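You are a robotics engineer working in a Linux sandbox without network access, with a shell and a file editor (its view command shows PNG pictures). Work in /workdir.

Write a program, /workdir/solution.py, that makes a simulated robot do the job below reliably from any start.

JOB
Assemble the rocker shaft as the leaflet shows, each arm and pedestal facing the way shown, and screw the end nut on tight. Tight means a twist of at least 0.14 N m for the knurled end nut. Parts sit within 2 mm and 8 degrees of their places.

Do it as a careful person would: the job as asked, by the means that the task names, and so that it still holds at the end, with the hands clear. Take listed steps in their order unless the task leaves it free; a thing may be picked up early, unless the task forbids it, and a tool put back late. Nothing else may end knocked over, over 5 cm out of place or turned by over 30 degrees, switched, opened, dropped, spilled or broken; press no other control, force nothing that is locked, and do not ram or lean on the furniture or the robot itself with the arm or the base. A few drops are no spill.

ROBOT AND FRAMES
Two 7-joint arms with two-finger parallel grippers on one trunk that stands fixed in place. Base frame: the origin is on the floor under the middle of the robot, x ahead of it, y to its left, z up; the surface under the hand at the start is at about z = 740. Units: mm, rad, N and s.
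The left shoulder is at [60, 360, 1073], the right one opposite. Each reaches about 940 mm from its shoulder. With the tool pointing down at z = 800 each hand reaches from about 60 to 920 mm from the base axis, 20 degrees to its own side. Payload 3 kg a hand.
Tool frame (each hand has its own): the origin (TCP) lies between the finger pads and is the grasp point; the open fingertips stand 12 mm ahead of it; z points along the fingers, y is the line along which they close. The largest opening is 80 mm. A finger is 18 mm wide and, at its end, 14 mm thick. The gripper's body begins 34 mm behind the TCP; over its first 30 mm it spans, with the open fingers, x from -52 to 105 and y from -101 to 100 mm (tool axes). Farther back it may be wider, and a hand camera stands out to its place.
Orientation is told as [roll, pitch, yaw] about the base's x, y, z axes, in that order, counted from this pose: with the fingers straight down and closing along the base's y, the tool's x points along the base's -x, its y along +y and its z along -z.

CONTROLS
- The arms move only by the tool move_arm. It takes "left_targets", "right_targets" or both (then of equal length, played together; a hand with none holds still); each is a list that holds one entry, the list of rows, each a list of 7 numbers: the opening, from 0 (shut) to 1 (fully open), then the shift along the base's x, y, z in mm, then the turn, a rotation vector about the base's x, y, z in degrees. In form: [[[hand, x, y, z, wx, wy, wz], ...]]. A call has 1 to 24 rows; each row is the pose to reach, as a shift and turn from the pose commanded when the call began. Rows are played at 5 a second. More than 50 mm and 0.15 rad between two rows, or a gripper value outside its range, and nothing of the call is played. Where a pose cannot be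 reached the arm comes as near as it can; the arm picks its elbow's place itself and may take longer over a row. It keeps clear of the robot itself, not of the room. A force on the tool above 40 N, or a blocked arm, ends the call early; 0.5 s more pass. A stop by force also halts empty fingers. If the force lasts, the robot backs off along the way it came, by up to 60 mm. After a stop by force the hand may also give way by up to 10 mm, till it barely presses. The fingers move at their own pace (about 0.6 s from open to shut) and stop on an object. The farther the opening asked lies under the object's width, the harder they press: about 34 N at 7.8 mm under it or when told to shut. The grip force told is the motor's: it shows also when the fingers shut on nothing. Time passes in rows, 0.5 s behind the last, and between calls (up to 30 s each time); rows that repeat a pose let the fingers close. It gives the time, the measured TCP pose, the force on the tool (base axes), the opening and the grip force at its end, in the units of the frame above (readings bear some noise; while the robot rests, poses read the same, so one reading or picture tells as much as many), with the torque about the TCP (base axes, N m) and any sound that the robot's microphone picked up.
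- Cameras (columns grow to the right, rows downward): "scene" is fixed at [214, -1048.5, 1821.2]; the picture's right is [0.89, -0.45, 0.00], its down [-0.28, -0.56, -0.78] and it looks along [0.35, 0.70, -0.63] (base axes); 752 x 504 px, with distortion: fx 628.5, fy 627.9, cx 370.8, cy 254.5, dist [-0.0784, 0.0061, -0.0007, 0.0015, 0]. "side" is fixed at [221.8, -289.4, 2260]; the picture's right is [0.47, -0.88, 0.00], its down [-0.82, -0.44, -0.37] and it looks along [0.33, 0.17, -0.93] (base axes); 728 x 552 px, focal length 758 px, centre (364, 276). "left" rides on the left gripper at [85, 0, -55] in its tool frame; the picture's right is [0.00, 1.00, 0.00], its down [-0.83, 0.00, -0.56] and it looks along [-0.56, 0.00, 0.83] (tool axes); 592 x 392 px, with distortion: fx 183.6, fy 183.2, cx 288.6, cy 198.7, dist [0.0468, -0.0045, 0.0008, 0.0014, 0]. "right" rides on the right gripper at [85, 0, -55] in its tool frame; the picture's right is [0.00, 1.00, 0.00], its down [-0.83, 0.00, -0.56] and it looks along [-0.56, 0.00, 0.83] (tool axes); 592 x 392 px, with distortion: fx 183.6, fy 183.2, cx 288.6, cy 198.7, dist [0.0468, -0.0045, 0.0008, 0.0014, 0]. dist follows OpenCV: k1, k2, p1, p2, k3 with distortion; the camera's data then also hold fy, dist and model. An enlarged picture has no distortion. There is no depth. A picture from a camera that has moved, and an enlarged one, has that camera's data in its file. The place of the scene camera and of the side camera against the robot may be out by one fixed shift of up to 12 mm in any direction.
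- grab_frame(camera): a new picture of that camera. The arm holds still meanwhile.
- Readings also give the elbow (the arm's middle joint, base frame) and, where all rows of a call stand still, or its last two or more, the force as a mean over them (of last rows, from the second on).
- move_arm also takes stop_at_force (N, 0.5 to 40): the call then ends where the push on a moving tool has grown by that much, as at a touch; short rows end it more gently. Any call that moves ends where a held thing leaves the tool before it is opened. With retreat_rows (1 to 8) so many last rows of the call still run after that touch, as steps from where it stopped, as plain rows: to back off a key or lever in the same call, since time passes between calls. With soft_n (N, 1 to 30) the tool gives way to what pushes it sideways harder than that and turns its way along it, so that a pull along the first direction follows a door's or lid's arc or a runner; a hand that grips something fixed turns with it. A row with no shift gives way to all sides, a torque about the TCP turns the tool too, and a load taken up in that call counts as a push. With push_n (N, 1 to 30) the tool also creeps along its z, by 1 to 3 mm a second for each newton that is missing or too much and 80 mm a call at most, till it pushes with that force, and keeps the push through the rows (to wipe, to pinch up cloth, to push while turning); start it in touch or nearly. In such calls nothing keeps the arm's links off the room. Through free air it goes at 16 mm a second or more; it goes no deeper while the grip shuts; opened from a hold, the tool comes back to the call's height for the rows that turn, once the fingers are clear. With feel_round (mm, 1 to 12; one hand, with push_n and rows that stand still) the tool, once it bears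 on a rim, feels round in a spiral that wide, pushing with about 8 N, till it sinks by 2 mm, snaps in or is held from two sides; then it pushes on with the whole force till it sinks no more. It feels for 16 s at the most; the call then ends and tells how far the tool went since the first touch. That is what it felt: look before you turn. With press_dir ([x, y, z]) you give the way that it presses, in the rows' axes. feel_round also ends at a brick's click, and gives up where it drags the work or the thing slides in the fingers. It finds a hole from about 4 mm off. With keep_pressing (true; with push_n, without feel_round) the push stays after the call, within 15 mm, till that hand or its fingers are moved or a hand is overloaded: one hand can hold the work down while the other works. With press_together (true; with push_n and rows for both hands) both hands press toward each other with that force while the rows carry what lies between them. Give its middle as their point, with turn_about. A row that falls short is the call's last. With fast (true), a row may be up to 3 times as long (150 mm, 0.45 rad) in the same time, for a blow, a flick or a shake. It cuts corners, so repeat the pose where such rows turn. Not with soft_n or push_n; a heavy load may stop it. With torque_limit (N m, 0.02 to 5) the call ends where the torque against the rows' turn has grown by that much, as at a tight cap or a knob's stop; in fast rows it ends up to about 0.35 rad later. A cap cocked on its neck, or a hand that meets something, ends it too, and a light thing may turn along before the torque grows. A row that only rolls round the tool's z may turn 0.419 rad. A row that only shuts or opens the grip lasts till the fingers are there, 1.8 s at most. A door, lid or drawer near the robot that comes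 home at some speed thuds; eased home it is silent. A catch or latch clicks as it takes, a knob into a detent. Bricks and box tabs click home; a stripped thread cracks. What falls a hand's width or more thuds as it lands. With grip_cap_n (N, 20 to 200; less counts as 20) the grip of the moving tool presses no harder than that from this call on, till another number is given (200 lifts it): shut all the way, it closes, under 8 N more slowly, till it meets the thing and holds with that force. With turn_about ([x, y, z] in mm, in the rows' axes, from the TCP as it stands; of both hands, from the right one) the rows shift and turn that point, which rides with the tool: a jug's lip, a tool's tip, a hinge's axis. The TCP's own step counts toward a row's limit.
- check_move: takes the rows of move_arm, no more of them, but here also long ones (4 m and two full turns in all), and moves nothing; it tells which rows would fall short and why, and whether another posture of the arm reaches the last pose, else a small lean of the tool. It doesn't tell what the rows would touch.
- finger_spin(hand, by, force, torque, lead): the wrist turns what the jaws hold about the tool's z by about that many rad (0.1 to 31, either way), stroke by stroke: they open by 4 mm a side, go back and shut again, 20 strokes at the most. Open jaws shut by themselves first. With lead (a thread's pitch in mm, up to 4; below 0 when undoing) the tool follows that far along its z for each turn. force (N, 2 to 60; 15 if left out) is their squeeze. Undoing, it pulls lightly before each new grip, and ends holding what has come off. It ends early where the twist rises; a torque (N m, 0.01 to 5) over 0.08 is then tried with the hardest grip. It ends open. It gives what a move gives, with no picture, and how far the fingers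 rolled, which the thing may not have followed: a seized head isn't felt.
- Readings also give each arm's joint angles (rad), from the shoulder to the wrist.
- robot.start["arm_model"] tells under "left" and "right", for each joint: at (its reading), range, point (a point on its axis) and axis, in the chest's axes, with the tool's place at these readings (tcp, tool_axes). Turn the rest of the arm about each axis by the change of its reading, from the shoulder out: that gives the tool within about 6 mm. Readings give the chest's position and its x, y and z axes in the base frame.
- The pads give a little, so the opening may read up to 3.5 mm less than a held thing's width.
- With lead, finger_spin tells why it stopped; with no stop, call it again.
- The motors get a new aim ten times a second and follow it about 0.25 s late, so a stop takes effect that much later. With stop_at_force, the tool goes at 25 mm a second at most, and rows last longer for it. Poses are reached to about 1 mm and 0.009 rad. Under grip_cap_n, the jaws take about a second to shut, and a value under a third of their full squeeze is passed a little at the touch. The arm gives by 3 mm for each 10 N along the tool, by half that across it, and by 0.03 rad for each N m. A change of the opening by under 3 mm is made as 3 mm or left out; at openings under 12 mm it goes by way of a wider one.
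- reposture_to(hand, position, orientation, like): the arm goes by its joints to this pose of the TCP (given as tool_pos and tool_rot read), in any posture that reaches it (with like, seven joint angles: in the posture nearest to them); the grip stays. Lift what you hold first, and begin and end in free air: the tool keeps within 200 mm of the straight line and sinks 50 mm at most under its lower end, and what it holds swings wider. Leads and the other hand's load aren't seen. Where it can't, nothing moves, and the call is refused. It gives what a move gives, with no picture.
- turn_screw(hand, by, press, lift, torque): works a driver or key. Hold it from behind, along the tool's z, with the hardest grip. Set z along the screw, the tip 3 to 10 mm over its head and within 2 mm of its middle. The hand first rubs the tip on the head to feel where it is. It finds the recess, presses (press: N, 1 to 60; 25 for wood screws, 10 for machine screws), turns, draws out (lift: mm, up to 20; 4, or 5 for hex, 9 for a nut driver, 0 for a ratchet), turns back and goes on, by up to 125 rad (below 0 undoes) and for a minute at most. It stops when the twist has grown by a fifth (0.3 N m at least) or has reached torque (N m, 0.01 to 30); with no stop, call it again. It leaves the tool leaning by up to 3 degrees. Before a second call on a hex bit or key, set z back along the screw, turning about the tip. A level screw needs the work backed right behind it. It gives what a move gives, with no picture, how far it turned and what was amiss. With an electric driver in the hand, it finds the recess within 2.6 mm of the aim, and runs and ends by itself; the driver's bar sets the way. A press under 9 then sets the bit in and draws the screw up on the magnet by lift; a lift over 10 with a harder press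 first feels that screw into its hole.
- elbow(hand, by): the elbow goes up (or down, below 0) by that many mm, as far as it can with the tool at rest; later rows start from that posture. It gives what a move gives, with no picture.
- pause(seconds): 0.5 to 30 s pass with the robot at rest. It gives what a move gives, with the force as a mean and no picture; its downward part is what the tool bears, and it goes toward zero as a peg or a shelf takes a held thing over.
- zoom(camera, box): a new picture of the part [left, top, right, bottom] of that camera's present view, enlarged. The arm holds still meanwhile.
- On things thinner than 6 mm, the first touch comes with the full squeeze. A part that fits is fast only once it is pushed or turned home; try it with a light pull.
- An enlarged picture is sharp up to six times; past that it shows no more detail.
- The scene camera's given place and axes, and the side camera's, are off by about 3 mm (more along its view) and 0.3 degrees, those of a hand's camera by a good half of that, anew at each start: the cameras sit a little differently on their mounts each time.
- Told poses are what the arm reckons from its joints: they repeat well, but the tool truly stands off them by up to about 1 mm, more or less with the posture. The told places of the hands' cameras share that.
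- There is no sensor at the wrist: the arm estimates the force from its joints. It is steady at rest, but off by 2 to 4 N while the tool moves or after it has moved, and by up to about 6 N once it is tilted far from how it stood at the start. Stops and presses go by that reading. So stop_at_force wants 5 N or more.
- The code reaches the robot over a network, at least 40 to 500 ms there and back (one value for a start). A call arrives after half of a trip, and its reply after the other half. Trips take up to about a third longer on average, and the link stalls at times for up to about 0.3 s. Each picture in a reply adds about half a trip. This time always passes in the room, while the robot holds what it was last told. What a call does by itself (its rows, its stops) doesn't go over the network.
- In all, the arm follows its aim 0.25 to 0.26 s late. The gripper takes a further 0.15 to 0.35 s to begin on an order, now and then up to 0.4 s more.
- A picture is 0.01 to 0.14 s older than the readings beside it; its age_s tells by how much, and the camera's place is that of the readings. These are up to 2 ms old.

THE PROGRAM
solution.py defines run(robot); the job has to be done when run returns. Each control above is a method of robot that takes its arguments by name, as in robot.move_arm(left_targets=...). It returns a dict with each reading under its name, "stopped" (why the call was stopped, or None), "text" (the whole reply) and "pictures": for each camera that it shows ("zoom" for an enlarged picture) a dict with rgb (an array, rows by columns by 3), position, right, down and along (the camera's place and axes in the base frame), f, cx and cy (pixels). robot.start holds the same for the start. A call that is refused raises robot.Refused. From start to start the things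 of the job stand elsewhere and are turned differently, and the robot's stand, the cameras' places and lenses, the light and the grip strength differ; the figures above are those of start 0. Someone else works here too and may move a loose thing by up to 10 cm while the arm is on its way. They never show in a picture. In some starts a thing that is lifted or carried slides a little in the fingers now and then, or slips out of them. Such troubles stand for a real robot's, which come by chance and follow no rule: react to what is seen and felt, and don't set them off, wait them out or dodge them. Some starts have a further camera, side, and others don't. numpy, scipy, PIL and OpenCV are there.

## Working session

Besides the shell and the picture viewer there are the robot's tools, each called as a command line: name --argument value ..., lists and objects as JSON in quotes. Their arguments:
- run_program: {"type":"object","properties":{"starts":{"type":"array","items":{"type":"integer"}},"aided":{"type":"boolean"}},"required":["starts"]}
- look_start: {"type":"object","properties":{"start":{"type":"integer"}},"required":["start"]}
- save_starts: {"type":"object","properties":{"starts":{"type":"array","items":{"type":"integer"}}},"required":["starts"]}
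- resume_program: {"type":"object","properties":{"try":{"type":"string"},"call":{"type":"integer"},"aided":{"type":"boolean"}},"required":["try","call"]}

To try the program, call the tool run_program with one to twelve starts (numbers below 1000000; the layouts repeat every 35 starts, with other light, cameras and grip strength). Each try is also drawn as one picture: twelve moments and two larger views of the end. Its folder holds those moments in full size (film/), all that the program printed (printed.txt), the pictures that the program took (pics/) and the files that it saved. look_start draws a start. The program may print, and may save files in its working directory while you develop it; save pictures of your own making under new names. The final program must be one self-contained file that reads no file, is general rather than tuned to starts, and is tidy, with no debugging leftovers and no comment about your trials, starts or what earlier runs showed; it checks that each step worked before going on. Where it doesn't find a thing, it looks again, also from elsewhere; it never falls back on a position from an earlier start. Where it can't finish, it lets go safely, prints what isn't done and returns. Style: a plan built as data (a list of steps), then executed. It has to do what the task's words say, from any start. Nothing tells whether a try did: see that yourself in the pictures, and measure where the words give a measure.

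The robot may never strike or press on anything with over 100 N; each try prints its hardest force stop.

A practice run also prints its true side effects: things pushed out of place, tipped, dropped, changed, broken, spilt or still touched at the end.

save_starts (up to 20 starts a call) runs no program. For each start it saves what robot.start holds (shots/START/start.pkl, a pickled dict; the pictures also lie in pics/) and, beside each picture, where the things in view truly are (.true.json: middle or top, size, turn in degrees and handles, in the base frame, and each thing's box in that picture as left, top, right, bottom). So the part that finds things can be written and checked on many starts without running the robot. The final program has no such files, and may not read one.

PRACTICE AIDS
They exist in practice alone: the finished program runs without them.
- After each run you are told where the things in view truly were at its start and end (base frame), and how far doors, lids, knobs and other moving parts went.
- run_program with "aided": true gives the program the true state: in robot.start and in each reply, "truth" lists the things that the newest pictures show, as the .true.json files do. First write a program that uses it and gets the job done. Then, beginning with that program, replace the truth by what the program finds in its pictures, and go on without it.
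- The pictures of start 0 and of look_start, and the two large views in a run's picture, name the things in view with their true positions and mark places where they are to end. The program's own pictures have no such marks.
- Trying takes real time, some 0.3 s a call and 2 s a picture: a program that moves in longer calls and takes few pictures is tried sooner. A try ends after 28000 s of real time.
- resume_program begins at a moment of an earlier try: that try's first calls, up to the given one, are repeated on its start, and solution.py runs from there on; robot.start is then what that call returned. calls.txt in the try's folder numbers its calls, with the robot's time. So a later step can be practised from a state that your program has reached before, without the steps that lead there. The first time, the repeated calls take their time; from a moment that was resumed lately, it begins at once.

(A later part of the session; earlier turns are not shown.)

run_program --starts '[175,176,177,178,179,180,181,182,183,184]' --aided true

```text
start 175: the program ran to its end; ended at 823 s after 426 calls; force stops 0; side effects: none; picture: runs/031_start175/film.png
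truly, at the start (base frame, mm): shaft washer middle [834.0, -264.0, 756.0], turned -80.0 degrees; red rocker arm middle [630.0, 185.0, 749.0], turned 54.0 degrees; shaft pedestal middle [648.0, 74.0, 751.0], turned -56.0 degrees; blue rocker arm middle [583.0, 309.0, 749.0], turned 149.0 degrees; shaft washer middle [814.0, -203.0, 756.0], turned -69.0 degrees; spacer spring middle [710.0, 53.0, 752.0], turned 49.0 degrees; shaft washer middle [777.0, -282.0, 756.0], turned -72.0 degrees; blue rocker arm middle [821.0, 79.0, 749.0], turned 70.0 degrees; shaft pedestal middle [613.0, -93.0, 751.0], turned -67.0 degrees; red rocker arm middle [536.0, 35.0, 749.0], turned -141.0 degrees; shaft washer middle [757.0, -222.0, 756.0], turned -78.0 degrees; knurled end nut middle [914.0, -177.0, 749.0], turned 140.0 degrees
truly, at the end (base frame, mm): shaft washer middle [770.0, -80.0, 863.0], turned -75.0 degrees; red rocker arm middle [768.0, -74.0, 914.0], turned -89.0 degrees; shaft pedestal middle [778.0, -81.0, 806.0], turned -93.0 degrees; blue rocker arm middle [768.0, -74.0, 874.0], turned -89.0 degrees; shaft washer middle [770.0, -80.0, 924.0], turned -9.0 degrees; spacer spring middle [770.0, -80.0, 850.0], turned 61.0 degrees; shaft washer middle [770.0, -80.0, 836.0], turned -72.0 degrees; blue rocker arm middle [768.0, -74.0, 826.0], turned -91.0 degrees; shaft pedestal middle [778.0, -80.0, 894.0], turned -90.0 degrees; red rocker arm middle [768.0, -74.0, 786.0], turned -90.0 degrees; shaft washer middle [770.0, -80.0, 775.0], turned 164.0 degrees; knurled end nut middle [770.0, -80.0, 936.0], turned -68.0 degrees
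Done: the rocker shaft is assembled and its nut is tight.
real 684 s

start 176: the program ran to its end; ended at 765 s after 409 calls; force stops 0; side effects: none; picture: runs/031_start176/film.png
truly, at the start (base frame, mm): shaft washer middle [833.0, -273.0, 756.0], turned -84.0 degrees; red rocker arm middle [693.0, 200.0, 749.0], turned 133.0 degrees; shaft pedestal middle [795.0, 135.0, 751.0], turned -155.0 degrees; blue rocker arm middle [642.0, 19.0, 749.0], turned -163.0 degrees; shaft washer middle [817.0, -211.0, 756.0], turned -73.0 degrees; spacer spring middle [785.0, 56.0, 752.0], turned -129.0 degrees; shaft washer middle [775.0, -288.0, 756.0], turned -76.0 degrees; blue rocker arm middle [532.0, 19.0, 749.0], turned 71.0 degrees; shaft pedestal middle [653.0, -144.0, 751.0], turned 27.0 degrees; red rocker arm middle [777.0, 258.0, 749.0], turned -108.0 degrees; shaft washer middle [759.0, -226.0, 756.0], turned -82.0 degrees; knurled end nut middle [566.0, -118.0, 749.0], turned 8.0 degrees
truly, at the end (base frame, mm): shaft washer middle [770.0, -80.0, 863.0], turned -80.0 degrees; red rocker arm middle [768.0, -74.0, 914.0], turned -89.0 degrees; shaft pedestal middle [778.0, -80.0, 894.0], turned -90.0 degrees; blue rocker arm middle [767.0, -74.0, 826.0], turned -88.0 degrees; shaft washer middle [770.0, -80.0, 924.0], turned -12.0 degrees; spacer spring middle [770.0, -80.0, 850.0], turned -69.0 degrees; shaft washer middle [770.0, -80.0, 836.0], turned -76.0 degrees; blue rocker arm middle [768.0, -74.0, 874.0], turned -90.0 degrees; shaft pedestal middle [778.0, -79.0, 806.0], turned -87.0 degrees; red rocker arm middle [768.0, -74.0, 786.0], turned -88.0 degrees; shaft washer middle [770.0, -80.0, 775.0], turned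 -111.0 degrees; knurled end nut middle [770.0, -80.0, 936.0], turned 8.0 degrees
Done: the rocker shaft is assembled and its nut is tight.
real 658 s

start 177: the program ran to its end; ended at 939 s after 440 calls; force stops 0; side effects: none; picture: runs/031_start177/film.png
truly, at the start (base frame, mm): shaft washer middle [774.0, -249.0, 756.0], turned -88.0 degrees; red rocker arm middle [808.0, 193.0, 749.0], turned -64.0 degrees; shaft pedestal middle [856.0, -127.0, 751.0], turned 67.0 degrees; blue rocker arm middle [673.0, 217.0, 749.0], turned -149.0 degrees; shaft washer middle [764.0, -186.0, 756.0], turned -77.0 degrees; spacer spring middle [726.0, -357.0, 752.0], turned -164.0 degrees; shaft washer middle [715.0, -259.0, 756.0], turned -80.0 degrees; blue rocker arm middle [563.0, 56.0, 749.0], turned 9.0 degrees; shaft pedestal middle [472.0, 23.0, 751.0], turned -46.0 degrees; red rocker arm middle [769.0, 340.0, 749.0], turned 130.0 degrees; shaft washer middle [705.0, -196.0, 756.0], turned -86.0 degrees; knurled end nut middle [581.0, -105.0, 749.0], turned -22.0 degrees; leaflet middle [970.0, 229.0, 873.0], turned -91.0 degrees
truly, at the end (base frame, mm): shaft washer middle [720.0, -30.0, 863.0], turned -94.0 degrees; red rocker arm middle [718.0, -24.0, 786.0], turned -90.0 degrees; shaft pedestal middle [728.0, -30.0, 806.0], turned -90.0 degrees; blue rocker arm middle [719.0, -24.0, 874.0], turned -95.0 degrees; shaft washer middle [720.0, -30.0, 836.0], turned -82.0 degrees; spacer spring middle [720.0, -30.0, 850.0], turned -172.0 degrees; shaft washer middle [720.0, -30.0, 924.0], turned -82.0 degrees; blue rocker arm middle [718.0, -24.0, 826.0], turned -90.0 degrees; shaft pedestal middle [728.0, -30.0, 894.0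], turned -93.0 degrees; red rocker arm middle [718.0, -24.0, 914.0], turned -91.0 degrees; shaft washer middle [720.0, -30.0, 775.0], turned -80.0 degrees; knurled end nut middle [720.0, -30.0, 936.0], turned -22.0 degrees
Done: the rocker shaft is assembled and its nut is tight.
real 732 s

start 178: the program ran to its end; ended at 841 s after 426 calls; force stops 0; side effects: none; picture: runs/031_start178/film.png
truly, at the start (base frame, mm): shaft washer middle [827.0, -237.0, 756.0], turned -71.0 degrees; red rocker arm middle [638.0, -108.0, 749.0], turned 72.0 degrees; shaft pedestal middle [696.0, 222.0, 751.0], turned -8.0 degrees; blue rocker arm middle [474.0, 108.0, 749.0], turned 36.0 degrees; shaft washer middle [798.0, -180.0, 756.0], turned -60.0 degrees; spacer spring middle [852.0, -81.0, 752.0], turned -176.0 degrees; shaft washer middle [774.0, -264.0, 756.0], turned -63.0 degrees; blue rocker arm middle [790.0, 191.0, 749.0], turned 154.0 degrees; shaft pedestal middle [669.0, 126.0, 751.0], turned 129.0 degrees; red rocker arm middle [576.0, 97.0, 749.0], turned 154.0 degrees; shaft washer middle [745.0, -207.0, 756.0], turned -69.0 degrees; knurled end nut middle [583.0, -1.0, 749.0], turned 177.0 degrees
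truly, at the end (base frame, mm): shaft washer middle [770.0, -30.0, 863.0], turned -80.0 degrees; red rocker arm middle [768.0, -24.0, 914.0], turned -88.0 degrees; shaft pedestal middle [778.0, -30.0, 894.0], turned -88.0 degrees; blue rocker arm middle [769.0, -24.0, 826.0], turned -94.0 degrees; shaft washer middle [770.0, -30.0, 775.0], turned -59.0 degrees; spacer spring middle [769.0, -30.0, 850.0], turned -56.0 degrees; shaft washer middle [770.0, -30.0, 924.0], turned -62.0 degrees; blue rocker arm middle [767.0, -24.0, 874.0], turned -87.0 degrees; shaft pedestal middle [778.0, -29.0, 806.0], turned -88.0 degrees; red rocker arm middle [768.0, -24.0, 786.0], turned -89.0 degrees; shaft washer middle [770.0, -30.0, 836.0], turned -68.0 degrees; knurled end nut middle [770.0, -30.0, 936.0], turned 180.0 degrees
Done: the rocker shaft is assembled and its nut is tight.
real 675 s

start 179: the program ran to its end; ended at 909 s after 418 calls; force stops 0; side effects: none; picture: runs/031_start179/film.png
truly, at the start (base frame, mm): shaft washer middle [799.0, -199.0, 756.0], turned -103.0 degrees; red rocker arm middle [446.0, 76.0, 749.0], turned -89.0 degrees; shaft pedestal middle [751.0, 182.0, 751.0], turned 76.0 degrees; blue rocker arm middle [640.0, 357.0, 749.0], turned -6.0 degrees; shaft washer middle [805.0, -135.0, 756.0], turned -92.0 degrees; spacer spring middle [501.0, -251.0, 752.0], turned 109.0 degrees; shaft washer middle [740.0, -194.0, 756.0], turned -95.0 degrees; blue rocker arm middle [832.0, -43.0, 749.0], turned 33.0 degrees; shaft pedestal middle [548.0, -100.0, 751.0], turned 85.0 degrees; red rocker arm middle [669.0, 161.0, 749.0], turned -119.0 degrees; shaft washer middle [745.0, -130.0, 756.0], turned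 -101.0 degrees; knurled end nut middle [670.0, -100.0, 749.0], turned 173.0 degrees
truly, at the end (base frame, mm): shaft washer middle [671.0, 20.0, 924.0], turned -102.0 degrees; red rocker arm middle [668.0, 26.0, 914.0], turned -91.0 degrees; shaft pedestal middle [678.0, 20.0, 894.0], turned -91.0 degrees; blue rocker arm middle [668.0, 26.0, 826.0], turned -88.0 degrees; shaft washer middle [670.0, 20.0, 836.0], turned -92.0 degrees; spacer spring middle [670.0, 20.0, 850.0], turned 80.0 degrees; shaft washer middle [670.0, 20.0, 775.0], turned -60.0 degrees; blue rocker arm middle [668.0, 26.0, 874.0], turned -91.0 degrees; shaft pedestal middle [678.0, 20.0, 806.0], turned -90.0 degrees; red rocker arm middle [668.0, 26.0, 786.0], turned -90.0 degrees; shaft washer middle [670.0, 20.0, 863.0], turned -102.0 degrees; knurled end nut middle [670.0, 20.0, 936.0], turned 144.0 degrees
Done: the rocker shaft is assembled and its nut is tight.
real 729 s

start 180: the program ran to its end; ended at 1153 s after 631 calls; force stops 0; side effects: none; picture: runs/031_start180/film.png
truly, at the start (base frame, mm): shaft washer middle [746.0, -169.0, 756.0], turned -102.0 degrees; red rocker arm middle [565.0, 308.0, 749.0], turned 120.0 degrees; shaft pedestal middle [832.0, 104.0, 751.0], turned -109.0 degrees; blue rocker arm middle [522.0, 454.0, 749.0], turned -100.0 degrees; shaft washer middle [751.0, -105.0, 756.0], turned -91.0 degrees; spacer spring middle [627.0, -132.0, 752.0], turned -4.0 degrees; shaft washer middle [687.0, -164.0, 756.0], turned -94.0 degrees; blue rocker arm middle [699.0, 215.0, 749.0], turned -86.0 degrees; shaft pedestal middle [752.0, 102.0, 751.0], turned -25.0 degrees; red rocker arm middle [476.0, 103.0, 749.0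], turned 135.0 degrees; shaft washer middle [691.0, -101.0, 756.0], turned -100.0 degrees; knurled end nut middle [715.0, -251.0, 749.0], turned -168.0 degrees
truly, at the end (base frame, mm): shaft washer middle [670.0, 70.0, 863.0], turned -100.0 degrees; red rocker arm middle [668.0, 76.0, 914.0], turned -91.0 degrees; shaft pedestal middle [678.0, 70.0, 894.0], turned -91.0 degrees; blue rocker arm middle [668.0, 76.0, 874.0], turned -90.0 degrees; shaft washer middle [670.0, 70.0, 836.0], turned -96.0 degrees; spacer spring middle [670.0, 70.0, 850.0], turned -4.0 degrees; shaft washer middle [670.0, 70.0, 924.0], turned -100.0 degrees; blue rocker arm middle [668.0, 76.0, 826.0], turned -90.0 degrees; shaft pedestal middle [678.0, 70.0, 806.0], turned -90.0 degrees; red rocker arm middle [668.0, 76.0, 786.0], turned -90.0 degrees; shaft washer middle [670.0, 71.0, 775.0], turned -101.0 degrees; knurled end nut middle [670.0, 70.0, 936.0], turned -168.0 degrees
make_room - the blue arm slipped from the fingers
thread red arm - the red arm slipped from the fingers
thread red arm - the red arm slipped from the fingers
thread pedestal - the pedestal slipped from the fingers
thread washer - the washer slipped from the fingers
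Done: the rocker shaft is assembled and its nut is tight.
real 956 s

start 181: the program ran to its end; ended at 826 s after 414 calls; force stops 0; side effects: none; picture: runs/031_start181/film.png
truly, at the start (base frame, mm): shaft washer middle [721.0, -180.0, 756.0], turned -70.0 degrees; red rocker arm middle [712.0, 204.0, 749.0], turned -49.0 degrees; shaft pedestal middle [824.0, 216.0, 751.0], turned 91.0 degrees; blue rocker arm middle [567.0, 0.0, 749.0], turned 64.0 degrees; shaft washer middle [692.0, -123.0, 756.0], turned -59.0 degrees; spacer spring middle [756.0, 125.0, 752.0], turned 155.0 degrees; shaft washer middle [668.0, -208.0, 756.0], turned -62.0 degrees; blue rocker arm middle [571.0, 317.0, 749.0], turned 113.0 degrees; shaft pedestal middle [750.0, 320.0, 751.0], turned -104.0 degrees; red rocker arm middle [597.0, 105.0, 749.0], turned -3.0 degrees; shaft washer middle [638.0, -151.0, 756.0], turned -68.0 degrees; knurled end nut middle [824.0, -24.0, 749.0], turned 165.0 degrees; washer rack middle [680.0, -166.0, 749.0], turned -62.0 degrees
truly, at the end (base frame, mm): shaft washer middle [720.0, 20.0, 775.0], turned 146.0 degrees; red rocker arm middle [718.0, 27.0, 786.0], turned -88.0 degrees; shaft pedestal middle [728.0, 20.0, 894.0], turned -90.0 degrees; blue rocker arm middle [718.0, 26.0, 826.0], turned -91.0 degrees; shaft washer middle [720.0, 20.0, 836.0], turned -59.0 degrees; spacer spring middle [720.0, 20.0, 850.0], turned -145.0 degrees; shaft washer middle [720.0, 20.0, 924.0], turned -61.0 degrees; blue rocker arm middle [718.0, 26.0, 874.0], turned -91.0 degrees; shaft pedestal middle [728.0, 21.0, 806.0], turned -89.0 degrees; red rocker arm middle [718.0, 27.0, 914.0], turned -90.0 degrees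; shaft washer middle [720.0, 20.0, 863.0], turned -67.0 degrees; knurled end nut middle [720.0, 20.0, 936.0], turned 163.0 degrees
Done: the rocker shaft is assembled and its nut is tight.
real 694 s

start 182: the program ran to its end; ended at 1082 s after 535 calls; force stops 0; side effects: none; picture: runs/031_start182/film.png
truly, at the start (base frame, mm): shaft washer middle [759.0, -201.0, 756.0], turned -69.0 degrees; red rocker arm middle [653.0, 335.0, 749.0], turned 75.0 degrees; shaft pedestal middle [580.0, -21.0, 751.0], turned 145.0 degrees; blue rocker arm middle [607.0, 158.0, 749.0], turned -73.0 degrees; shaft washer middle [727.0, -145.0, 756.0], turned -58.0 degrees; spacer spring middle [439.0, -106.0, 752.0], turned -122.0 degrees; shaft washer middle [706.0, -231.0, 756.0], turned -61.0 degrees; blue rocker arm middle [431.0, 134.0, 749.0], turned 69.0 degrees; shaft pedestal middle [541.0, 149.0, 751.0], turned 92.0 degrees; red rocker arm middle [700.0, 222.0, 749.0], turned -27.0 degrees; shaft washer middle [675.0, -175.0, 756.0], turned -67.0 degrees; knurled end nut middle [696.0, 135.0, 749.0], turned 43.0 degrees
truly, at the end (base frame, mm): shaft washer middle [670.0, 20.0, 836.0], turned -68.0 degrees; red rocker arm middle [668.0, 27.0, 914.0], turned -91.0 degrees; shaft pedestal middle [678.0, 21.0, 894.0], turned -87.0 degrees; blue rocker arm middle [668.0, 26.0, 826.0], turned -91.0 degrees; shaft washer middle [670.0, 20.0, 863.0], turned -58.0 degrees; spacer spring middle [670.0, 20.0, 850.0], turned -139.0 degrees; shaft washer middle [670.0, 20.0, 775.0], turned -88.0 degrees; blue rocker arm middle [668.0, 26.0, 874.0], turned -90.0 degrees; shaft pedestal middle [678.0, 20.0, 806.0], turned -91.0 degrees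; red rocker arm middle [668.0, 27.0, 786.0], turned -91.0 degrees; shaft washer middle [670.0, 20.0, 924.0], turned -66.0 degrees; knurled end nut middle [670.0, 20.0, 936.0], turned 102.0 degrees
thread red arm - the red arm slipped from the fingers
thread red arm - the red arm slipped from the fingers
thread red arm - the red arm slipped from the fingers
Done: the rocker shaft is assembled and its nut is tight.
real 836 s

start 183: the program ran to its end; ended at 994 s after 519 calls; force stops 0; side effects: none; picture: runs/031_start183/film.png
truly, at the start (base frame, mm): shaft washer middle [747.0, -112.0, 756.0], turned -97.0 degrees; red rocker arm middle [486.0, 136.0, 749.0], turned -111.0 degrees; shaft pedestal middle [632.0, 405.0, 751.0], turned 111.0 degrees; blue rocker arm middle [581.0, 269.0, 749.0], turned -148.0 degrees; shaft washer middle [745.0, -48.0, 756.0], turned -86.0 degrees; spacer spring middle [602.0, -73.0, 752.0], turned 115.0 degrees; shaft washer middle [687.0, -114.0, 756.0], turned -89.0 degrees; blue rocker arm middle [856.0, 89.0, 749.0], turned -170.0 degrees; shaft pedestal middle [572.0, 39.0, 751.0], turned -87.0 degrees; red rocker arm middle [707.0, 298.0, 749.0], turned -169.0 degrees; shaft washer middle [685.0, -50.0, 756.0], turned -95.0 degrees; knurled end nut middle [507.0, -37.0, 749.0], turned -18.0 degrees; washer rack middle [716.0, -81.0, 749.0], turned -89.0 degrees
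truly, at the end (base frame, mm): shaft washer middle [670.0, 120.0, 924.0], turned -97.0 degrees; red rocker arm middle [668.0, 126.0, 786.0], turned -91.0 degrees; shaft pedestal middle [678.0, 120.0, 894.0], turned -89.0 degrees; blue rocker arm middle [669.0, 126.0, 874.0], turned -93.0 degrees; shaft washer middle [670.0, 120.0, 836.0], turned -97.0 degrees; spacer spring middle [671.0, 120.0, 850.0], turned 113.0 degrees; shaft washer middle [670.0, 120.0, 863.0], turned -85.0 degrees; blue rocker arm middle [668.0, 126.0, 826.0], turned -91.0 degrees; shaft pedestal middle [678.0, 120.0, 806.0], turned -91.0 degrees; red rocker arm middle [668.0, 126.0, 914.0], turned -89.0 degrees; shaft washer middle [670.0, 120.0, 775.0], turned 80.0 degrees; knurled end nut middle [670.0, 120.0, 936.0], turned -16.0 degrees
thread pedestal - the pedestal slipped from the fingers
Done: the rocker shaft is assembled and its nut is tight.
real 802 s

start 184: the program ran to its end; ended at 1124 s after 500 calls; force stops 0; side effects: none; picture: runs/031_start184/film.png
truly, at the start (base frame, mm): shaft washer middle [642.0, -324.0, 756.0], turned -123.0 degrees; red rocker arm middle [515.0, 165.0, 749.0], turned -140.0 degrees; shaft pedestal middle [459.0, -126.0, 751.0], turned -145.0 degrees; blue rocker arm middle [595.0, 263.0, 749.0], turned -73.0 degrees; shaft washer middle [669.0, -266.0, 756.0], turned -112.0 degrees; spacer spring middle [788.0, -89.0, 752.0], turned 179.0 degrees; shaft washer middle [587.0, -298.0, 756.0], turned -115.0 degrees; blue rocker arm middle [700.0, 110.0, 749.0], turned -56.0 degrees; shaft pedestal middle [863.0, -75.0, 751.0], turned -95.0 degrees; red rocker arm middle [570.0, -11.0, 749.0], turned 84.0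 degrees; shaft washer middle [615.0, -240.0, 756.0], turned -121.0 degrees; knurled end nut middle [823.0, -337.0, 749.0], turned 145.0 degrees
truly, at the end (base frame, mm): shaft washer middle [669.0, -80.0, 836.0], turned -129.0 degrees; red rocker arm middle [668.0, -74.0, 786.0], turned -92.0 degrees; shaft pedestal middle [678.0, -80.0, 806.0], turned -91.0 degrees; blue rocker arm middle [669.0, -74.0, 874.0], turned -94.0 degrees; shaft washer middle [670.0, -80.0, 775.0], turned -112.0 degrees; spacer spring middle [670.0, -79.0, 850.0], turned -12.0 degrees; shaft washer middle [670.0, -80.0, 924.0], turned -118.0 degrees; blue rocker arm middle [669.0, -74.0, 826.0], turned -92.0 degrees; shaft pedestal middle [678.0, -81.0, 894.0], turned -92.0 degrees; red rocker arm middle [668.0, -74.0, 914.0], turned -91.0 degrees; shaft washer middle [670.0, -80.0, 863.0], turned -139.0 degrees; knurled end nut middle [670.0, -80.0, 936.0], turned -7.0 degrees
Done: the rocker shaft is assembled and its nut is tight.
real 931 s
```

```bash
cd /workdir && cat src/g_job.py
```

```text
# ----------------------------------------------------------------------------------------- job

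WORKTOP = (280, 1100, -620, 620)
NUT_TORQUE, NUT_PITCH = 0.24, 1.5
ARM_ENDS = {True: (-4.6, 30, 9), False: (-17.5, -27, 9)}    # where a push turns an arm clockwise, or the other way
VANTAGES = ((520, 240, 1120), (470, 150, 1170), (580, 330, 1120))    # of the left hand; the right one mirrors them


def around(point, reach):
    return point[0] - reach, point[0] + reach, point[1] - reach, point[1] + reach


class Job:
    """What is known of the table, and the things that the robot does there."""

    def __init__(self, robot, names):
        self.hands = [Hand(robot, name) for name in HANDS]
        self.wanted = [KINDS[name] for name in names]
        self.vantages = itertools.cycle(VANTAGES)
        self.stand = self.board = None
        self.cards, self.pegs = [], []
        self.loose, self.stack = [], []
        self.touched = None     # the part that was handled last
        self.errand = None      # the hand that set out last, and its goal
        self.disturbed = set()  # the kinds of which a part may have been upset
        self.clues = []         # places where a part went astray
        self.near_shaft = False  # whether the next part may be on the shaft already

    # --- knowing where things are

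    def fixtures(self, without=None):
        return [(TOWER, self.stand), (BOLTS, self.stand), *self.cards,
                *((part.kind.shape, part.pose) for part in self.stack if part is not without)]

    def floors(self):
        return [(PLATE, self.stand)] + [(BOARD, self.board)] * (self.board is not None)

    def room(self, without=None, extras=()):
        return Room([*self.floors(), *self.fixtures(without), *extras, *((PEG, pose) for pose in self.pegs),
                     *((part.kind.shape, part.pose) for part in self.loose if part is not without)])

    def known(self, kind):
        return [part for part in self.loose if part.kind is kind]

    def lying_behind(self, depth):
        """The parts on the table that lie more than so far beyond the shaft."""
        return [part for part in self.loose if part.pose[0, 3] > self.stand[0, 3] + depth and not part.is_perched()]

    def knows_all(self):
        needed = self.wanted[len(self.stack):]
        return all(len(self.known(kind)) >= needed.count(kind) for kind in needed)

    def note(self, view, keep=lambda part: True):
        """Takes in what a view from above shows of the loose parts, and gives those that it shows."""
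        for shape, pose in self.fixtures():
            view.hide(shape, pose, 3 * view.table_scale())
        level_out(view)
        found, bare = find_parts(view, self.floors(), self.pegs, self.disturbed)
        found = [part for part in found if keep(part)]

        def is_gone(part):
            middle = apply(part.pose, circle(9, part.kind.height / 2))
            return (sample(bare, view.project(middle)[None]).mean() > 0.7
                    or any(norm(part.place() - new.place()) < 21 for new in found))

        self.loose = [part for part in self.loose if not is_gone(part)] + found
        for part in found:
            if part.is_thin():
                self.pegs = [peg for peg in self.pegs if gap(peg, part.pose) > 20]
            elif part.is_perched() and part.kind not in self.disturbed:
                self.pegs = [peg for peg in self.pegs if gap(peg, part.pose) > 35] + [part.pose]
        return found

    def look_over(self, point):
        """Looks at the table round a point from wherever a hand can get a view, and gives the parts there."""
        room = self.room()
        spots = point + np.array([(0, 0, 0), (-70, 0, 0), (0, -90, 0), (0, 90, 0)])
        views = (cheapest(lookout(room, hand, spot, (1000, 1050)) for hand in self.hands) for spot in spots)
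        place = next(filter(None, views), None)
        if place is None:
            return []
        self.travel(place.hand, place.pose)
        return self.note(place.hand.overlook(around(point, 220), 1.6),
                         lambda part: np.abs(part.place() - point).max() < 175)

    def search(self, is_found):
        """Looks over the table from place after place until what is missing has been found."""
        near = list(apply(self.stand, ((110, -60, 0), (110, 60, 0), (30, -150, 0), (30, 150, 0))))
        wide = list(grid((560, 380, 780), (0, -250, 250, -480, 480), (TABLE,)))
        clues, self.clues = self.clues, []
        places = sorted(near + wide, key=lambda place: norm(place - clues[-1])) if clues else near + wide
        for point in clues + places:
            if not is_found():
                self.look_over(point)

    def look_before(self, way):
        """Looks closely at a part, best from over where the hand will touch it; gives the parts found there."""
        hand, point, room = way.hand, way.part.place(), self.room()
        hand.opening = way.opening
        poses = np.array([shifted(way.pose, lift * UP) for lift in (60, 90, 130, 180, 240)])
        good = room.shows(poses @ hand.mount, point) & (room.check(hand.arm, poses, way.opening)[0] > TIGHT)
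        place = Lookout(0, hand, poses[good][0]) if good.any() else lookout(room, hand, point, (880, 940, 1000))
        place = place or cheapest(lookout(room, other, point, (940, 1000, 1050)) for other in self.hands)
        found = []
        if place:
            self.travel(place.hand, place.pose)
            found = self.note(place.hand.overlook(around(point, 100), 2.5),
                              lambda part: norm(part.place() - point) < 55)
        self.loose = [part for part in self.loose if part is not way.part]
        if any(part.kind is way.part.kind for part in found):
            return found
        return [part for part in self.look_over(point) if norm(part.place() - point) < 10]

    def stand_view(self, hand=None, yaw=0):
        """A view of the whole shaft from before it, by the nearer hand if none is named."""
        hand = hand or min(self.hands, key=lambda hand: gap(hand.pose, self.stand))
        hand.opening = OPEN
        self.travel(hand, self.stand @ frame(yaw=yaw) @ tool_frame((-75, 0, SAFE_Z - TABLE)))
        return hand.close_up(apply(self.stand, box((-45, 45), (-65, 65), (20, TIP + 20))))

    def on_shaft(self, kind):
        """The next part, if a look shows it on the shaft."""
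        return find_on_shaft(self.stand_view(), kind, self.stand, self.seat())

    def turn_of(self, part):
        """By how many degrees a part on the shaft is turned from the way that it should face."""
        return heading(inverse(self.stand) @ part.pose) * part.kind.facing

    def is_seated(self, part):
        return part.pose[2, 3] < TABLE + self.seat() + 5 and abs(self.turn_of(part)) < 17

    def worst_arm(self):
        """Looks how the arms on the shaft are turned, and gives the one that is turned most."""
        view = self.stand_view()
        for part in self.stack[::-1]:
            if part.kind.shape is ARM:
                square = self.stand @ frame((0, 0, part.pose[2, 3] - TABLE))
                part.pose = find_turn(view, part.kind, square, range(-16, 17, 2), (0.5, 0.5, 0, 0, 0, 1.5))
            view.hide(part.kind.shape, part.pose, 1)
        return max(self.stack, key=lambda part: abs(self.turn_of(part)))

    def sight_shaft(self, hand, above):
        """Finds the shaft's end anew with the hand that is about to use it, from a little beside a pose."""
        shifts = grid(range(-80, 81, 10), range(-80, 81, 10), (10,))
        poses = shifted(np.tile(above, (len(shifts), 1, 1)), shifts)
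        marks = apply(self.stand, box((-10, 10), (-10, 10), (SHOULDER, TIP)))
        slants = norm(unit(marks.mean(0) - (poses @ hand.mount)[:, :3, 3])[:, :2])
        clearance, strain = self.room().check(hand.arm, poses, hand.width, hand.load_balls())
        good = hand.sees(poses, marks) & (clearance > TIGHT) & hand.arm.solve(shifted(poses, 20 * UP))[1]
        if good.any():
            costs = norm(shifts) / 100 + 3 * slants ** 2 + strain / 3
            self.travel(hand, poses[good][costs[good].argmin()], to_shaft=True)
            view = hand.close_up(marks)
            end, share = best_of(fit([view], SHAFT_END, shifted(self.stand, shift), (0.7, 0.7, 0, 0, 0, 0))
                                 for shift in grid((-1.5, 0, 1.5), (-1.5, 0, 1.5), (SHOULDER,)))
            if share > 0.7:
                self.stand = shifted(end, -SHOULDER * UP)

    # --- moving about

    def travel(self, hand, goal, to_shaft=False):
        """Brings a hand to a pose by a clear route, with the other hand out of the way."""
        for other in self.hands:
            if other is not hand and goal is not hand.rest and not other.is_resting():
                self.travel(other, other.rest)
        self.errand = hand, goal
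        room, load, opening = self.room(), hand.load_balls(), max(hand.opening, hand.width)
        route = room.route(hand.arm, hand.pose, goal, opening, load, self.stand if to_shaft else None)
        if route is None:
            raise Trouble(f"the {hand.name} hand has no clear route")
        for leg in (route, hand.arm.line(route[-1], goal, 30)):
            tight = room.check(hand.arm, leg, opening, load)[0] < TIGHT
            for poses in np.split(np.arange(len(leg)), np.flatnonzero(np.diff(tight)) + 1):
                hand.follow(leg[poses], **({"stop_at_force": 15} if tight[poses[0]] else {}))
            if leg is route and not hand.load and hand.pose[2, 3] > SAFE_Z - 5:
                hand.lift_elbow()

    # --- choosing what to do

    def seat(self):
        """The height of the next seat on the shaft."""
        return FIRST_SEAT + sum(part.kind.height for part in self.stack)

    def to_shaft(self, room, part):
        """The best grasp that brings a part straight to the shaft; or None."""
        if not part.is_upright():
            return None
        is_nut = part.kind.shape is NUT
        heights = [TIP] if is_nut else [z for z in (168, 172, 175, 178) if z > self.seat() + 1] or [self.seat() + 5]
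        yaw, z = grid((0,) if part.kind.facing else range(0, 360, 30), heights).T
        targets = np.array([self.stand @ frame((0, 0, height), turn) for turn, height in zip(yaw, z)])
        return cheapest(transfer(room, grasps(room, hand, part, (0,) if is_nut else PITCHES), targets,
                                 (z - z.min()) / 5) for hand in self.hands)

    def free_places(self, part):
        """Places on the open table before the stand where a part can be set down."""
        middle = apply(self.stand, (-190, 0, 0))
        points = grid(range(420, int(middle[0]) + 70, 20), range(-400, 401, 20), (TABLE,))
        taken = np.array([other.pose for other in self.loose if other is not part] + self.pegs + [self.stand])
        crowding = np.maximum(110 - norm((points[:, None] - taken[:, :3, 3])[..., :2]).min(1), 0)
        costs = crowding / 5 + norm(points - middle) / 200
        best = {np.argmin(costs + np.maximum(side * points[:, 1], 0) / 50) for side in (-1, 0, 1)}
        return points[sorted(best)]

    def spare_poses(self, part):
        """Poses at the free places, in which the part lies as it does now."""
        rest = part.kind.resting(part.pose)
        return np.array([frame(place, yaw) @ rest for place in self.free_places(part) for yaw in range(0, 360, 30)])

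    def aside(self, room, part):
        """The best grasp that brings a part out to the open table and, if it can, onto its feet; or None."""
        targets, bias = self.spare_poses(part), 0
        if not part.is_upright():
            righting = cheapest(tumble(room, hand, part, self.free_places(part)) for hand in self.hands)
            if righting:
                return righting
            bias = 8 * np.abs(targets[:, 0, 1 if part.kind.shape is ARM else 2])
        return cheapest(transfer(room, grasps(room, hand, part, rough=True), targets, bias) for hand in self.hands)

    def remedy(self, stuck):
        """The best next thing to do about parts that are hard to take; or None."""
        room = self.room()
        tip = cheapest(push_over(self.room(part), self.hands, part) for part in stuck if part.is_on_edge())
        lift = tip or cheapest(self.aside(room, part) for part in stuck)
        if lift and (lift.cost < EASY + 3 or not lift.part.is_upright()):
            return lift
        neighbours = [part for part in self.lying_behind(-30)
                      if part not in stuck and min(gap(part.pose, other.pose) for other in stuck) < 130]
        pushes = (best_slide(self.room(part), self.hands, part) for part in stuck if part.kind.spots)
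        return (cheapest(self.aside(room, part) for part in neighbours)
                or cheapest([lift and replace(lift, cost=lift.cost - 3), *pushes]))

    def confirmed(self, choose):
        """The way that choose() gives once its part has just been seen from close by."""
        fresh = []
        for _ in range(8):
            way = choose()
            if way is None or way.part in fresh:
                return way
            fresh += self.look_before(way)
        raise Trouble("the part is not where it was seen")

    # --- handling

    def grip(self, grasp):
        """Shuts the jaws on a part."""
        hand, part = grasp.hand, grasp.part
        hand.opening = grasp.opening
        self.travel(hand, shifted(grasp.pose, 30 * UP))
        self.touched = part
        if part.is_thin():
            hand.feel(shifted(grasp.pose, -12 * UP), 8)
            grasp.held = shifted(grasp.held, -TIP_GAP * UP)
        else:
            hand.feel(grasp.pose)
        if hand.pose[2, 3] > grasp.pose[2, 3] + 2.5 + 2 * part.is_thin():
            raise Trouble(f"the fingers met something on their way to the {part.kind.name}")
        hand.jaws(0)
        if abs(hand.width + 1 - grasp.width) > 4:
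            hand.jaws(grasp.opening)
            raise Trouble(f"the jaws did not shut on the {part.kind.name}")
        self.loose = [other for other in self.loose if other is not part]
        hand.load = Part(part.kind, grasp.held)

    def take(self, grasp, lift=30):
        self.grip(grasp)
        grasp.hand.follow(grasp.hand.arm.line(grasp.hand.pose, shifted(grasp.pose, lift * UP), 5), stop_at_force=15)

    def look_at_load(self, grasp):
        """Finds how the part truly sits in the fingers."""
        hand, kind = grasp.hand, grasp.part.kind
        shape = kind.shape.moved(grasp.held)
        extent = np.vstack([shape.corners(frame(shift)) for shift in box((-6, 6), (-6, 6), (-6, 6))])
        view = hand.close_up(apply(hand.pose, extent))
        spread = (1.5, 0.3, 1.5, 1, 4, 3) if kind.facing else (0.8, 0.3, 1.5, 0.5, 1.2, 0.5)
        pose, share = fit([view], shape, hand.pose, spread)
        if share > 0.4:
            hand.load.pose = inverse(hand.pose) @ pose @ grasp.held

    def let_go(self, hand):
        hand.load = None
        hand.jaws(hand.width + 6)

    def set_down(self, hand, target):
        kind, drop = hand.load.kind, target @ inverse(hand.load.pose)
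        self.travel(hand, shifted(drop, 25 * UP))
        for force in (7, 12):
            if hand.pose[2, 3] > drop[2, 3] + 5:
                hand.feel(shifted(drop, -1.5 * UP), force)
        if hand.pose[2, 3] > drop[2, 3] + 8:
            raise Trouble(f"the {kind.name} did not reach the table")
        self.let_go(hand)
        hand.jaws(hand.width + 12)
        self.touched = Part(kind, target)
        self.loose.append(self.touched)
        hand.go(shifted(hand.pose, 40 * UP), 10)
        if not self.touched.is_upright():
            self.look_over(self.touched.place())

    def slide(self, way):
        hand = way.hand
        hand.opening = way.opening
        self.travel(hand, shifted(way.pose, 15 * UP))
        self.touched = way.part
        touched = hand.feel(shifted(way.pose, -5 * UP), 7)
        if hand.pose[2, 3] > way.pose[2, 3] + 7:
            raise Trouble(f"the hand met something on its way to the {way.part.kind.name}")
        if touched:
            hand.play([shifted(hand.pose, -PRESS * UP)] * 2)
        start = hand.pose
        hand.feel(shifted(start, way.shift), 25 if way.part.is_on_edge() else 16)
        way.part.pose = shifted(way.part.pose, (hand.pose - start)[:3, 3] * (1, 1, 0))
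        hand.failures.append(way.pose)
        hand.feel(shifted(hand.pose, 15 * UP), 15)

    def carry_out(self, way):
        if isinstance(way, Slide):
            self.slide(way)
        else:
            self.take(way)
            self.set_down(way.hand, way.target)

    def pick_up(self, kind):
        """Takes a part of this kind so that it can go on the shaft, first making room if need be."""
        def choose():
            self.search(self.knows_all if self.clues else lambda: self.known(kind))
            if not self.known(kind):
                self.disturbed.add(kind)
                raise Trouble(f"no {kind.name} is to be seen")
            room = self.room()
            direct = cheapest(self.to_shaft(room, part) for part in self.known(kind))
            if direct and (direct.cost < EASY + 6 or direct.part.is_perched() or patience == 0):
                return direct
            return self.remedy([part for part in self.known(kind) if not part.is_perched()]) or direct

        for patience in range(6, -1, -1):
            way = self.confirmed(choose)
            if way is None:
                break
            if isinstance(way, Grasp) and gap(way.target, self.stand) < 1:
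                self.take(way)
                return way
            self.carry_out(way)
        self.clues += [part.place() for part in self.known(kind)]
        self.loose = [part for part in self.loose if part.kind is not kind]
        raise Trouble(f"the {kind.name} lies where no hand can take it")

    def way_to(self, part):
        """A grasp of a part that is on the shaft already."""
        grasp = self.to_shaft(self.room(), part)
        if grasp is None:
            raise Trouble(f"the {part.kind.name} is caught where no hand can take it")
        return grasp

    def lower_on_shaft(self, grasp):
        """Lowers the held part over the shaft's end, as far as the grasp's target or the nut's thread."""
        def tool(z, x=0.0, y=0.0, turn=0.0):
            return self.stand @ frame((x, y, z), yaw + turn) @ inverse(hand.load.pose)

        def height():
            return (hand.pose @ hand.load.pose)[2, 3] - TABLE

        hand, yaw, goal = grasp.hand, heading(inverse(self.stand) @ grasp.target), grasp.target[2, 3] - TABLE
        heights = np.r_[TIP + 4:SHOULDER:-4, SHOULDER:max(goal, SHOULDER - 4):-1.3, SHOULDER - 6:goal:-3, goal]
        self.near_shaft = True
        for x, y, turn in ((0, 0, 0), (0, 0, 3), (-1, 0, -3), (1, 0, 0), (0, 1, 5), (0, -1, -5)):
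            if not (x or y):
                self.sight_shaft(hand, tool(TIP + 10))
            self.travel(hand, tool(TIP + 10), to_shaft=True)
            self.look_at_load(grasp)
            hand.go(tool(TIP + 8, x, y, turn), 5)
            if hand.load.kind.shape is NUT:
                hand.feel(tool(TIP - 13, x, y))
                if height() < TIP - 4:
                    return
            else:
                hand.play([tool(z, x, y, turn) for z in heights if z >= goal], stop_at_force=10)
                if height() < goal + 2.5:
                    return
            hand.go(shifted(hand.pose, (TIP + 10 - height()) * UP), 5)
        raise Trouble(f"the {hand.load.kind.name} does not go on the shaft")

    def tighten(self, hand, loosen_first):
        """Turns the nut that the hand holds on the thread; tells whether the twist rose to the torque asked."""
        nut, hand.load, stopped = hand.load, None, None
        if loosen_first:
            hand.call("finger_spin", hand=hand.name, by=-6, force=30, lead=-NUT_PITCH)
        for force in (15, 30, 30, 45, 45):
            if not stopped and (hand.pose @ nut.pose)[2, 3] > TABLE + self.seat() - 5:
                stopped = hand.call("finger_spin", hand=hand.name, by=25, force=force, torque=NUT_TORQUE,
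                                    lead=NUT_PITCH)
        hand.jaws(40)
        return "torque" in (stopped or "")

    def push_arm(self, part, depths):
        """Turns an arm on the shaft back by pressing on whichever of its ends sticks out."""
        turn, press = self.turn_of(part), self.stand[:3, 0]
        end = part, turn > 0
        depths[end] = depths[end] + abs(turn) / 2 if end in depths else 0
        spot = apply(self.stand, ARM_ENDS[turn > 0]) + (part.pose[2, 3] - TABLE) * UP
        way = nudge(self.room(part), self.hands, part, spot, press)
        if way:
            way.hand.opening = way.opening
            self.travel(way.hand, shifted(way.pose, way.shift))
            way.hand.feel(shifted(way.pose, min(depths[end], 6) * press), 15)
            way.hand.go(shifted(way.pose, way.shift), 8)

    def add_to_stack(self, kind):
        self.stack.append(Part(kind, self.stand @ frame((0, 0, self.seat()))))
        self.near_shaft, self.touched, self.clues = False, None, []
        for hand in self.hands:
            hand.failures = []

    # --- the steps of the plan

    def survey(self):
        """Finds the stand, the cards and the parts."""
        vantage, views = next(self.vantages), []
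        for hand in self.hands:
            hand.opening = OPEN
            hand.go(tool_frame(np.multiply(vantage, (1, hand.side, 1))))
        for hand in self.hands:
            hand.calibrate()
            views.append(hand.overlook(WORKTOP, 1.2))
            hand.learn_table(views[-1])
        self.stand = find_stand(views)
        if self.stand is None:
            raise Trouble("the stand is not to be seen")
        for view in views:
            view.hide(TOWER, self.stand, 3)
        poses = [find_card(views, card, self.stand) for card in CARDS]
        self.cards = [(card.bulk(), pose) for card, pose in zip(CARDS, poses) if pose is not None]
        for view in views:
            self.note(view)
        views = [self.stand_view(hand, -35 * hand.side) for hand in self.hands]
        self.stand, _ = fit(views, STAND, self.stand, (3, 3, 0, 0, 0, 1))
        self.search(self.knows_all)
        self.board = find_board(self.pegs)

    def make_room(self):
        """Brings out the parts that lie too close behind the stand, while the shaft is still bare."""
        def choose():
            if self.clues:
                self.search(self.knows_all)
            room = self.room(extras=[(ARM, self.stand @ frame((0, 0, z))) for z in (37, 125)])
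            ways = {part: self.to_shaft(room, part) for part in self.lying_behind(30)}
            stuck = [part for part, way in ways.items() if way is None or way.cost > EASY + 3]
            return self.remedy(stuck) if stuck else None

        for _ in range(15):
            way = self.confirmed(choose)
            if way is None:
                return
            self.carry_out(way)

    def thread(self, name):
        """Puts a part over the shaft and lets it slide down to its seat."""
        kind = KINDS[name]
        part = self.near_shaft and self.on_shaft(kind)
        if not (part and self.is_seated(part)):
            if part:
                grasp = self.way_to(part)
                self.take(grasp, TABLE + TIP + 10 - part.pose[2, 3])
            else:
                grasp = self.pick_up(kind)
            self.lower_on_shaft(grasp)
            self.let_go(grasp.hand)
            grasp.hand.go(raised(grasp.hand.pose, SAFE_Z - 20), 15)
            part = self.on_shaft(kind)
            if not part:
                raise Slip(f"the {name} is not on the shaft", self.stand[:3, 3])
            if not self.is_seated(part):
                raise Trouble(f"the {name} has not gone down to its seat")
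        self.add_to_stack(kind)

    def square_arms(self):
        """Turns back the arms that have swung round on their way down the shaft."""
        arm, depths = self.worst_arm(), {}
        for _ in range(8):
            if abs(self.turn_of(arm)) < 4:
                return
            self.push_arm(arm, depths)
            arm = self.worst_arm()
        if abs(self.turn_of(arm)) > 7.5:
            raise Trouble(f"a {arm.kind.name} stays turned by {self.turn_of(arm):.0f} degrees")

    def screw_on(self, name):
        """Sets the nut on the shaft's end and turns it until it is tight."""
        kind = KINDS[name]
        nut = self.near_shaft and self.on_shaft(kind)
        if nut:
            grasp = self.way_to(nut)
            self.grip(grasp)
        else:
            grasp = self.pick_up(kind)
            self.lower_on_shaft(grasp)
        is_tight = self.tighten(grasp.hand, loosen_first=nut and not self.is_seated(nut))
        grasp.hand.go(raised(grasp.hand.pose, SAFE_Z - 20), 15)
        nut = self.on_shaft(kind)
        if not nut:
            raise Slip(f"the {name} is not on the shaft", self.stand[:3, 3])
        if not (is_tight and self.is_seated(nut)):
            raise Trouble(f"the {name} has not come tight on its seat")
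        self.add_to_stack(kind)

    def withdraw(self):
        for hand in self.hands:
            self.travel(hand, hand.rest)

    def recover(self, trouble):
        """After a mishap: lifts the hands clear, sets down what they hold and notes what is in doubt."""
        if self.touched:
            self.disturbed.add(self.touched.kind)
        if isinstance(trouble, Slip):
            self.clues.append(trouble.place)
        elif self.errand:
            hand, goal = self.errand
            hand.failures.append(goal)
        for hand in self.hands:
            if hand.pose[2, 3] < SAFE_Z - 10:
                hand.feel(shifted(hand.pose, 15 * UP), 20)
                hand.play(hand.arm.line(hand.pose, raised(hand.pose, SAFE_Z), 20), stop_at_force=20)
        for hand in self.hands:
            if hand.load:
                targets = self.spare_poses(Part(hand.load.kind, self.touched.pose))
                drops = targets @ inverse(hand.load.pose)
                costs = self.room().cost(hand.arm, raised(drops, TABLE + 15), hand.width + 18) + hand.effort(drops)
                self.set_down(hand, targets[costs.argmin()])


# ---------------------------------------------------------------------------------------- plan

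STACK = ["washer", "red arm", "pedestal", "blue arm", "washer", "spring",
         "washer", "blue arm", "pedestal", "red arm", "washer"]
PLAN = [
    (Job.survey,),
    (Job.make_room,),
    *((Job.thread, name) for name in STACK),
    (Job.square_arms,),
    (Job.screw_on, "end nut"),
    (Job.square_arms,),
    (Job.withdraw,)]
ATTEMPTS = 6


def attempt(job, action, *arguments):
    """Tries a step until it has worked, mending what went wrong in between; tells whether it did."""
    trouble = None
    for _ in range(ATTEMPTS):
        try:
            if trouble:
                job.recover(trouble)
            action(job, *arguments)
            return True
        except (Trouble, ValueError, cv2.error) as error:
            print(action.__name__, *arguments, "-", error)
            trouble = error
    return False


def run(robot):
    job = Job(robot, STACK + ["end nut"])
    for number, step in enumerate(PLAN):
        if not attempt(job, *step):
            attempt(job, Job.recover, None)
            if job.stand is not None:
                attempt(job, Job.withdraw)
            print("Not done:", ", ".join(" ".join([action.__name__, *names]) for action, *names in PLAN[number:]))
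            return
    print("Done: the rocker shaft is assembled and its nut is tight.")
```

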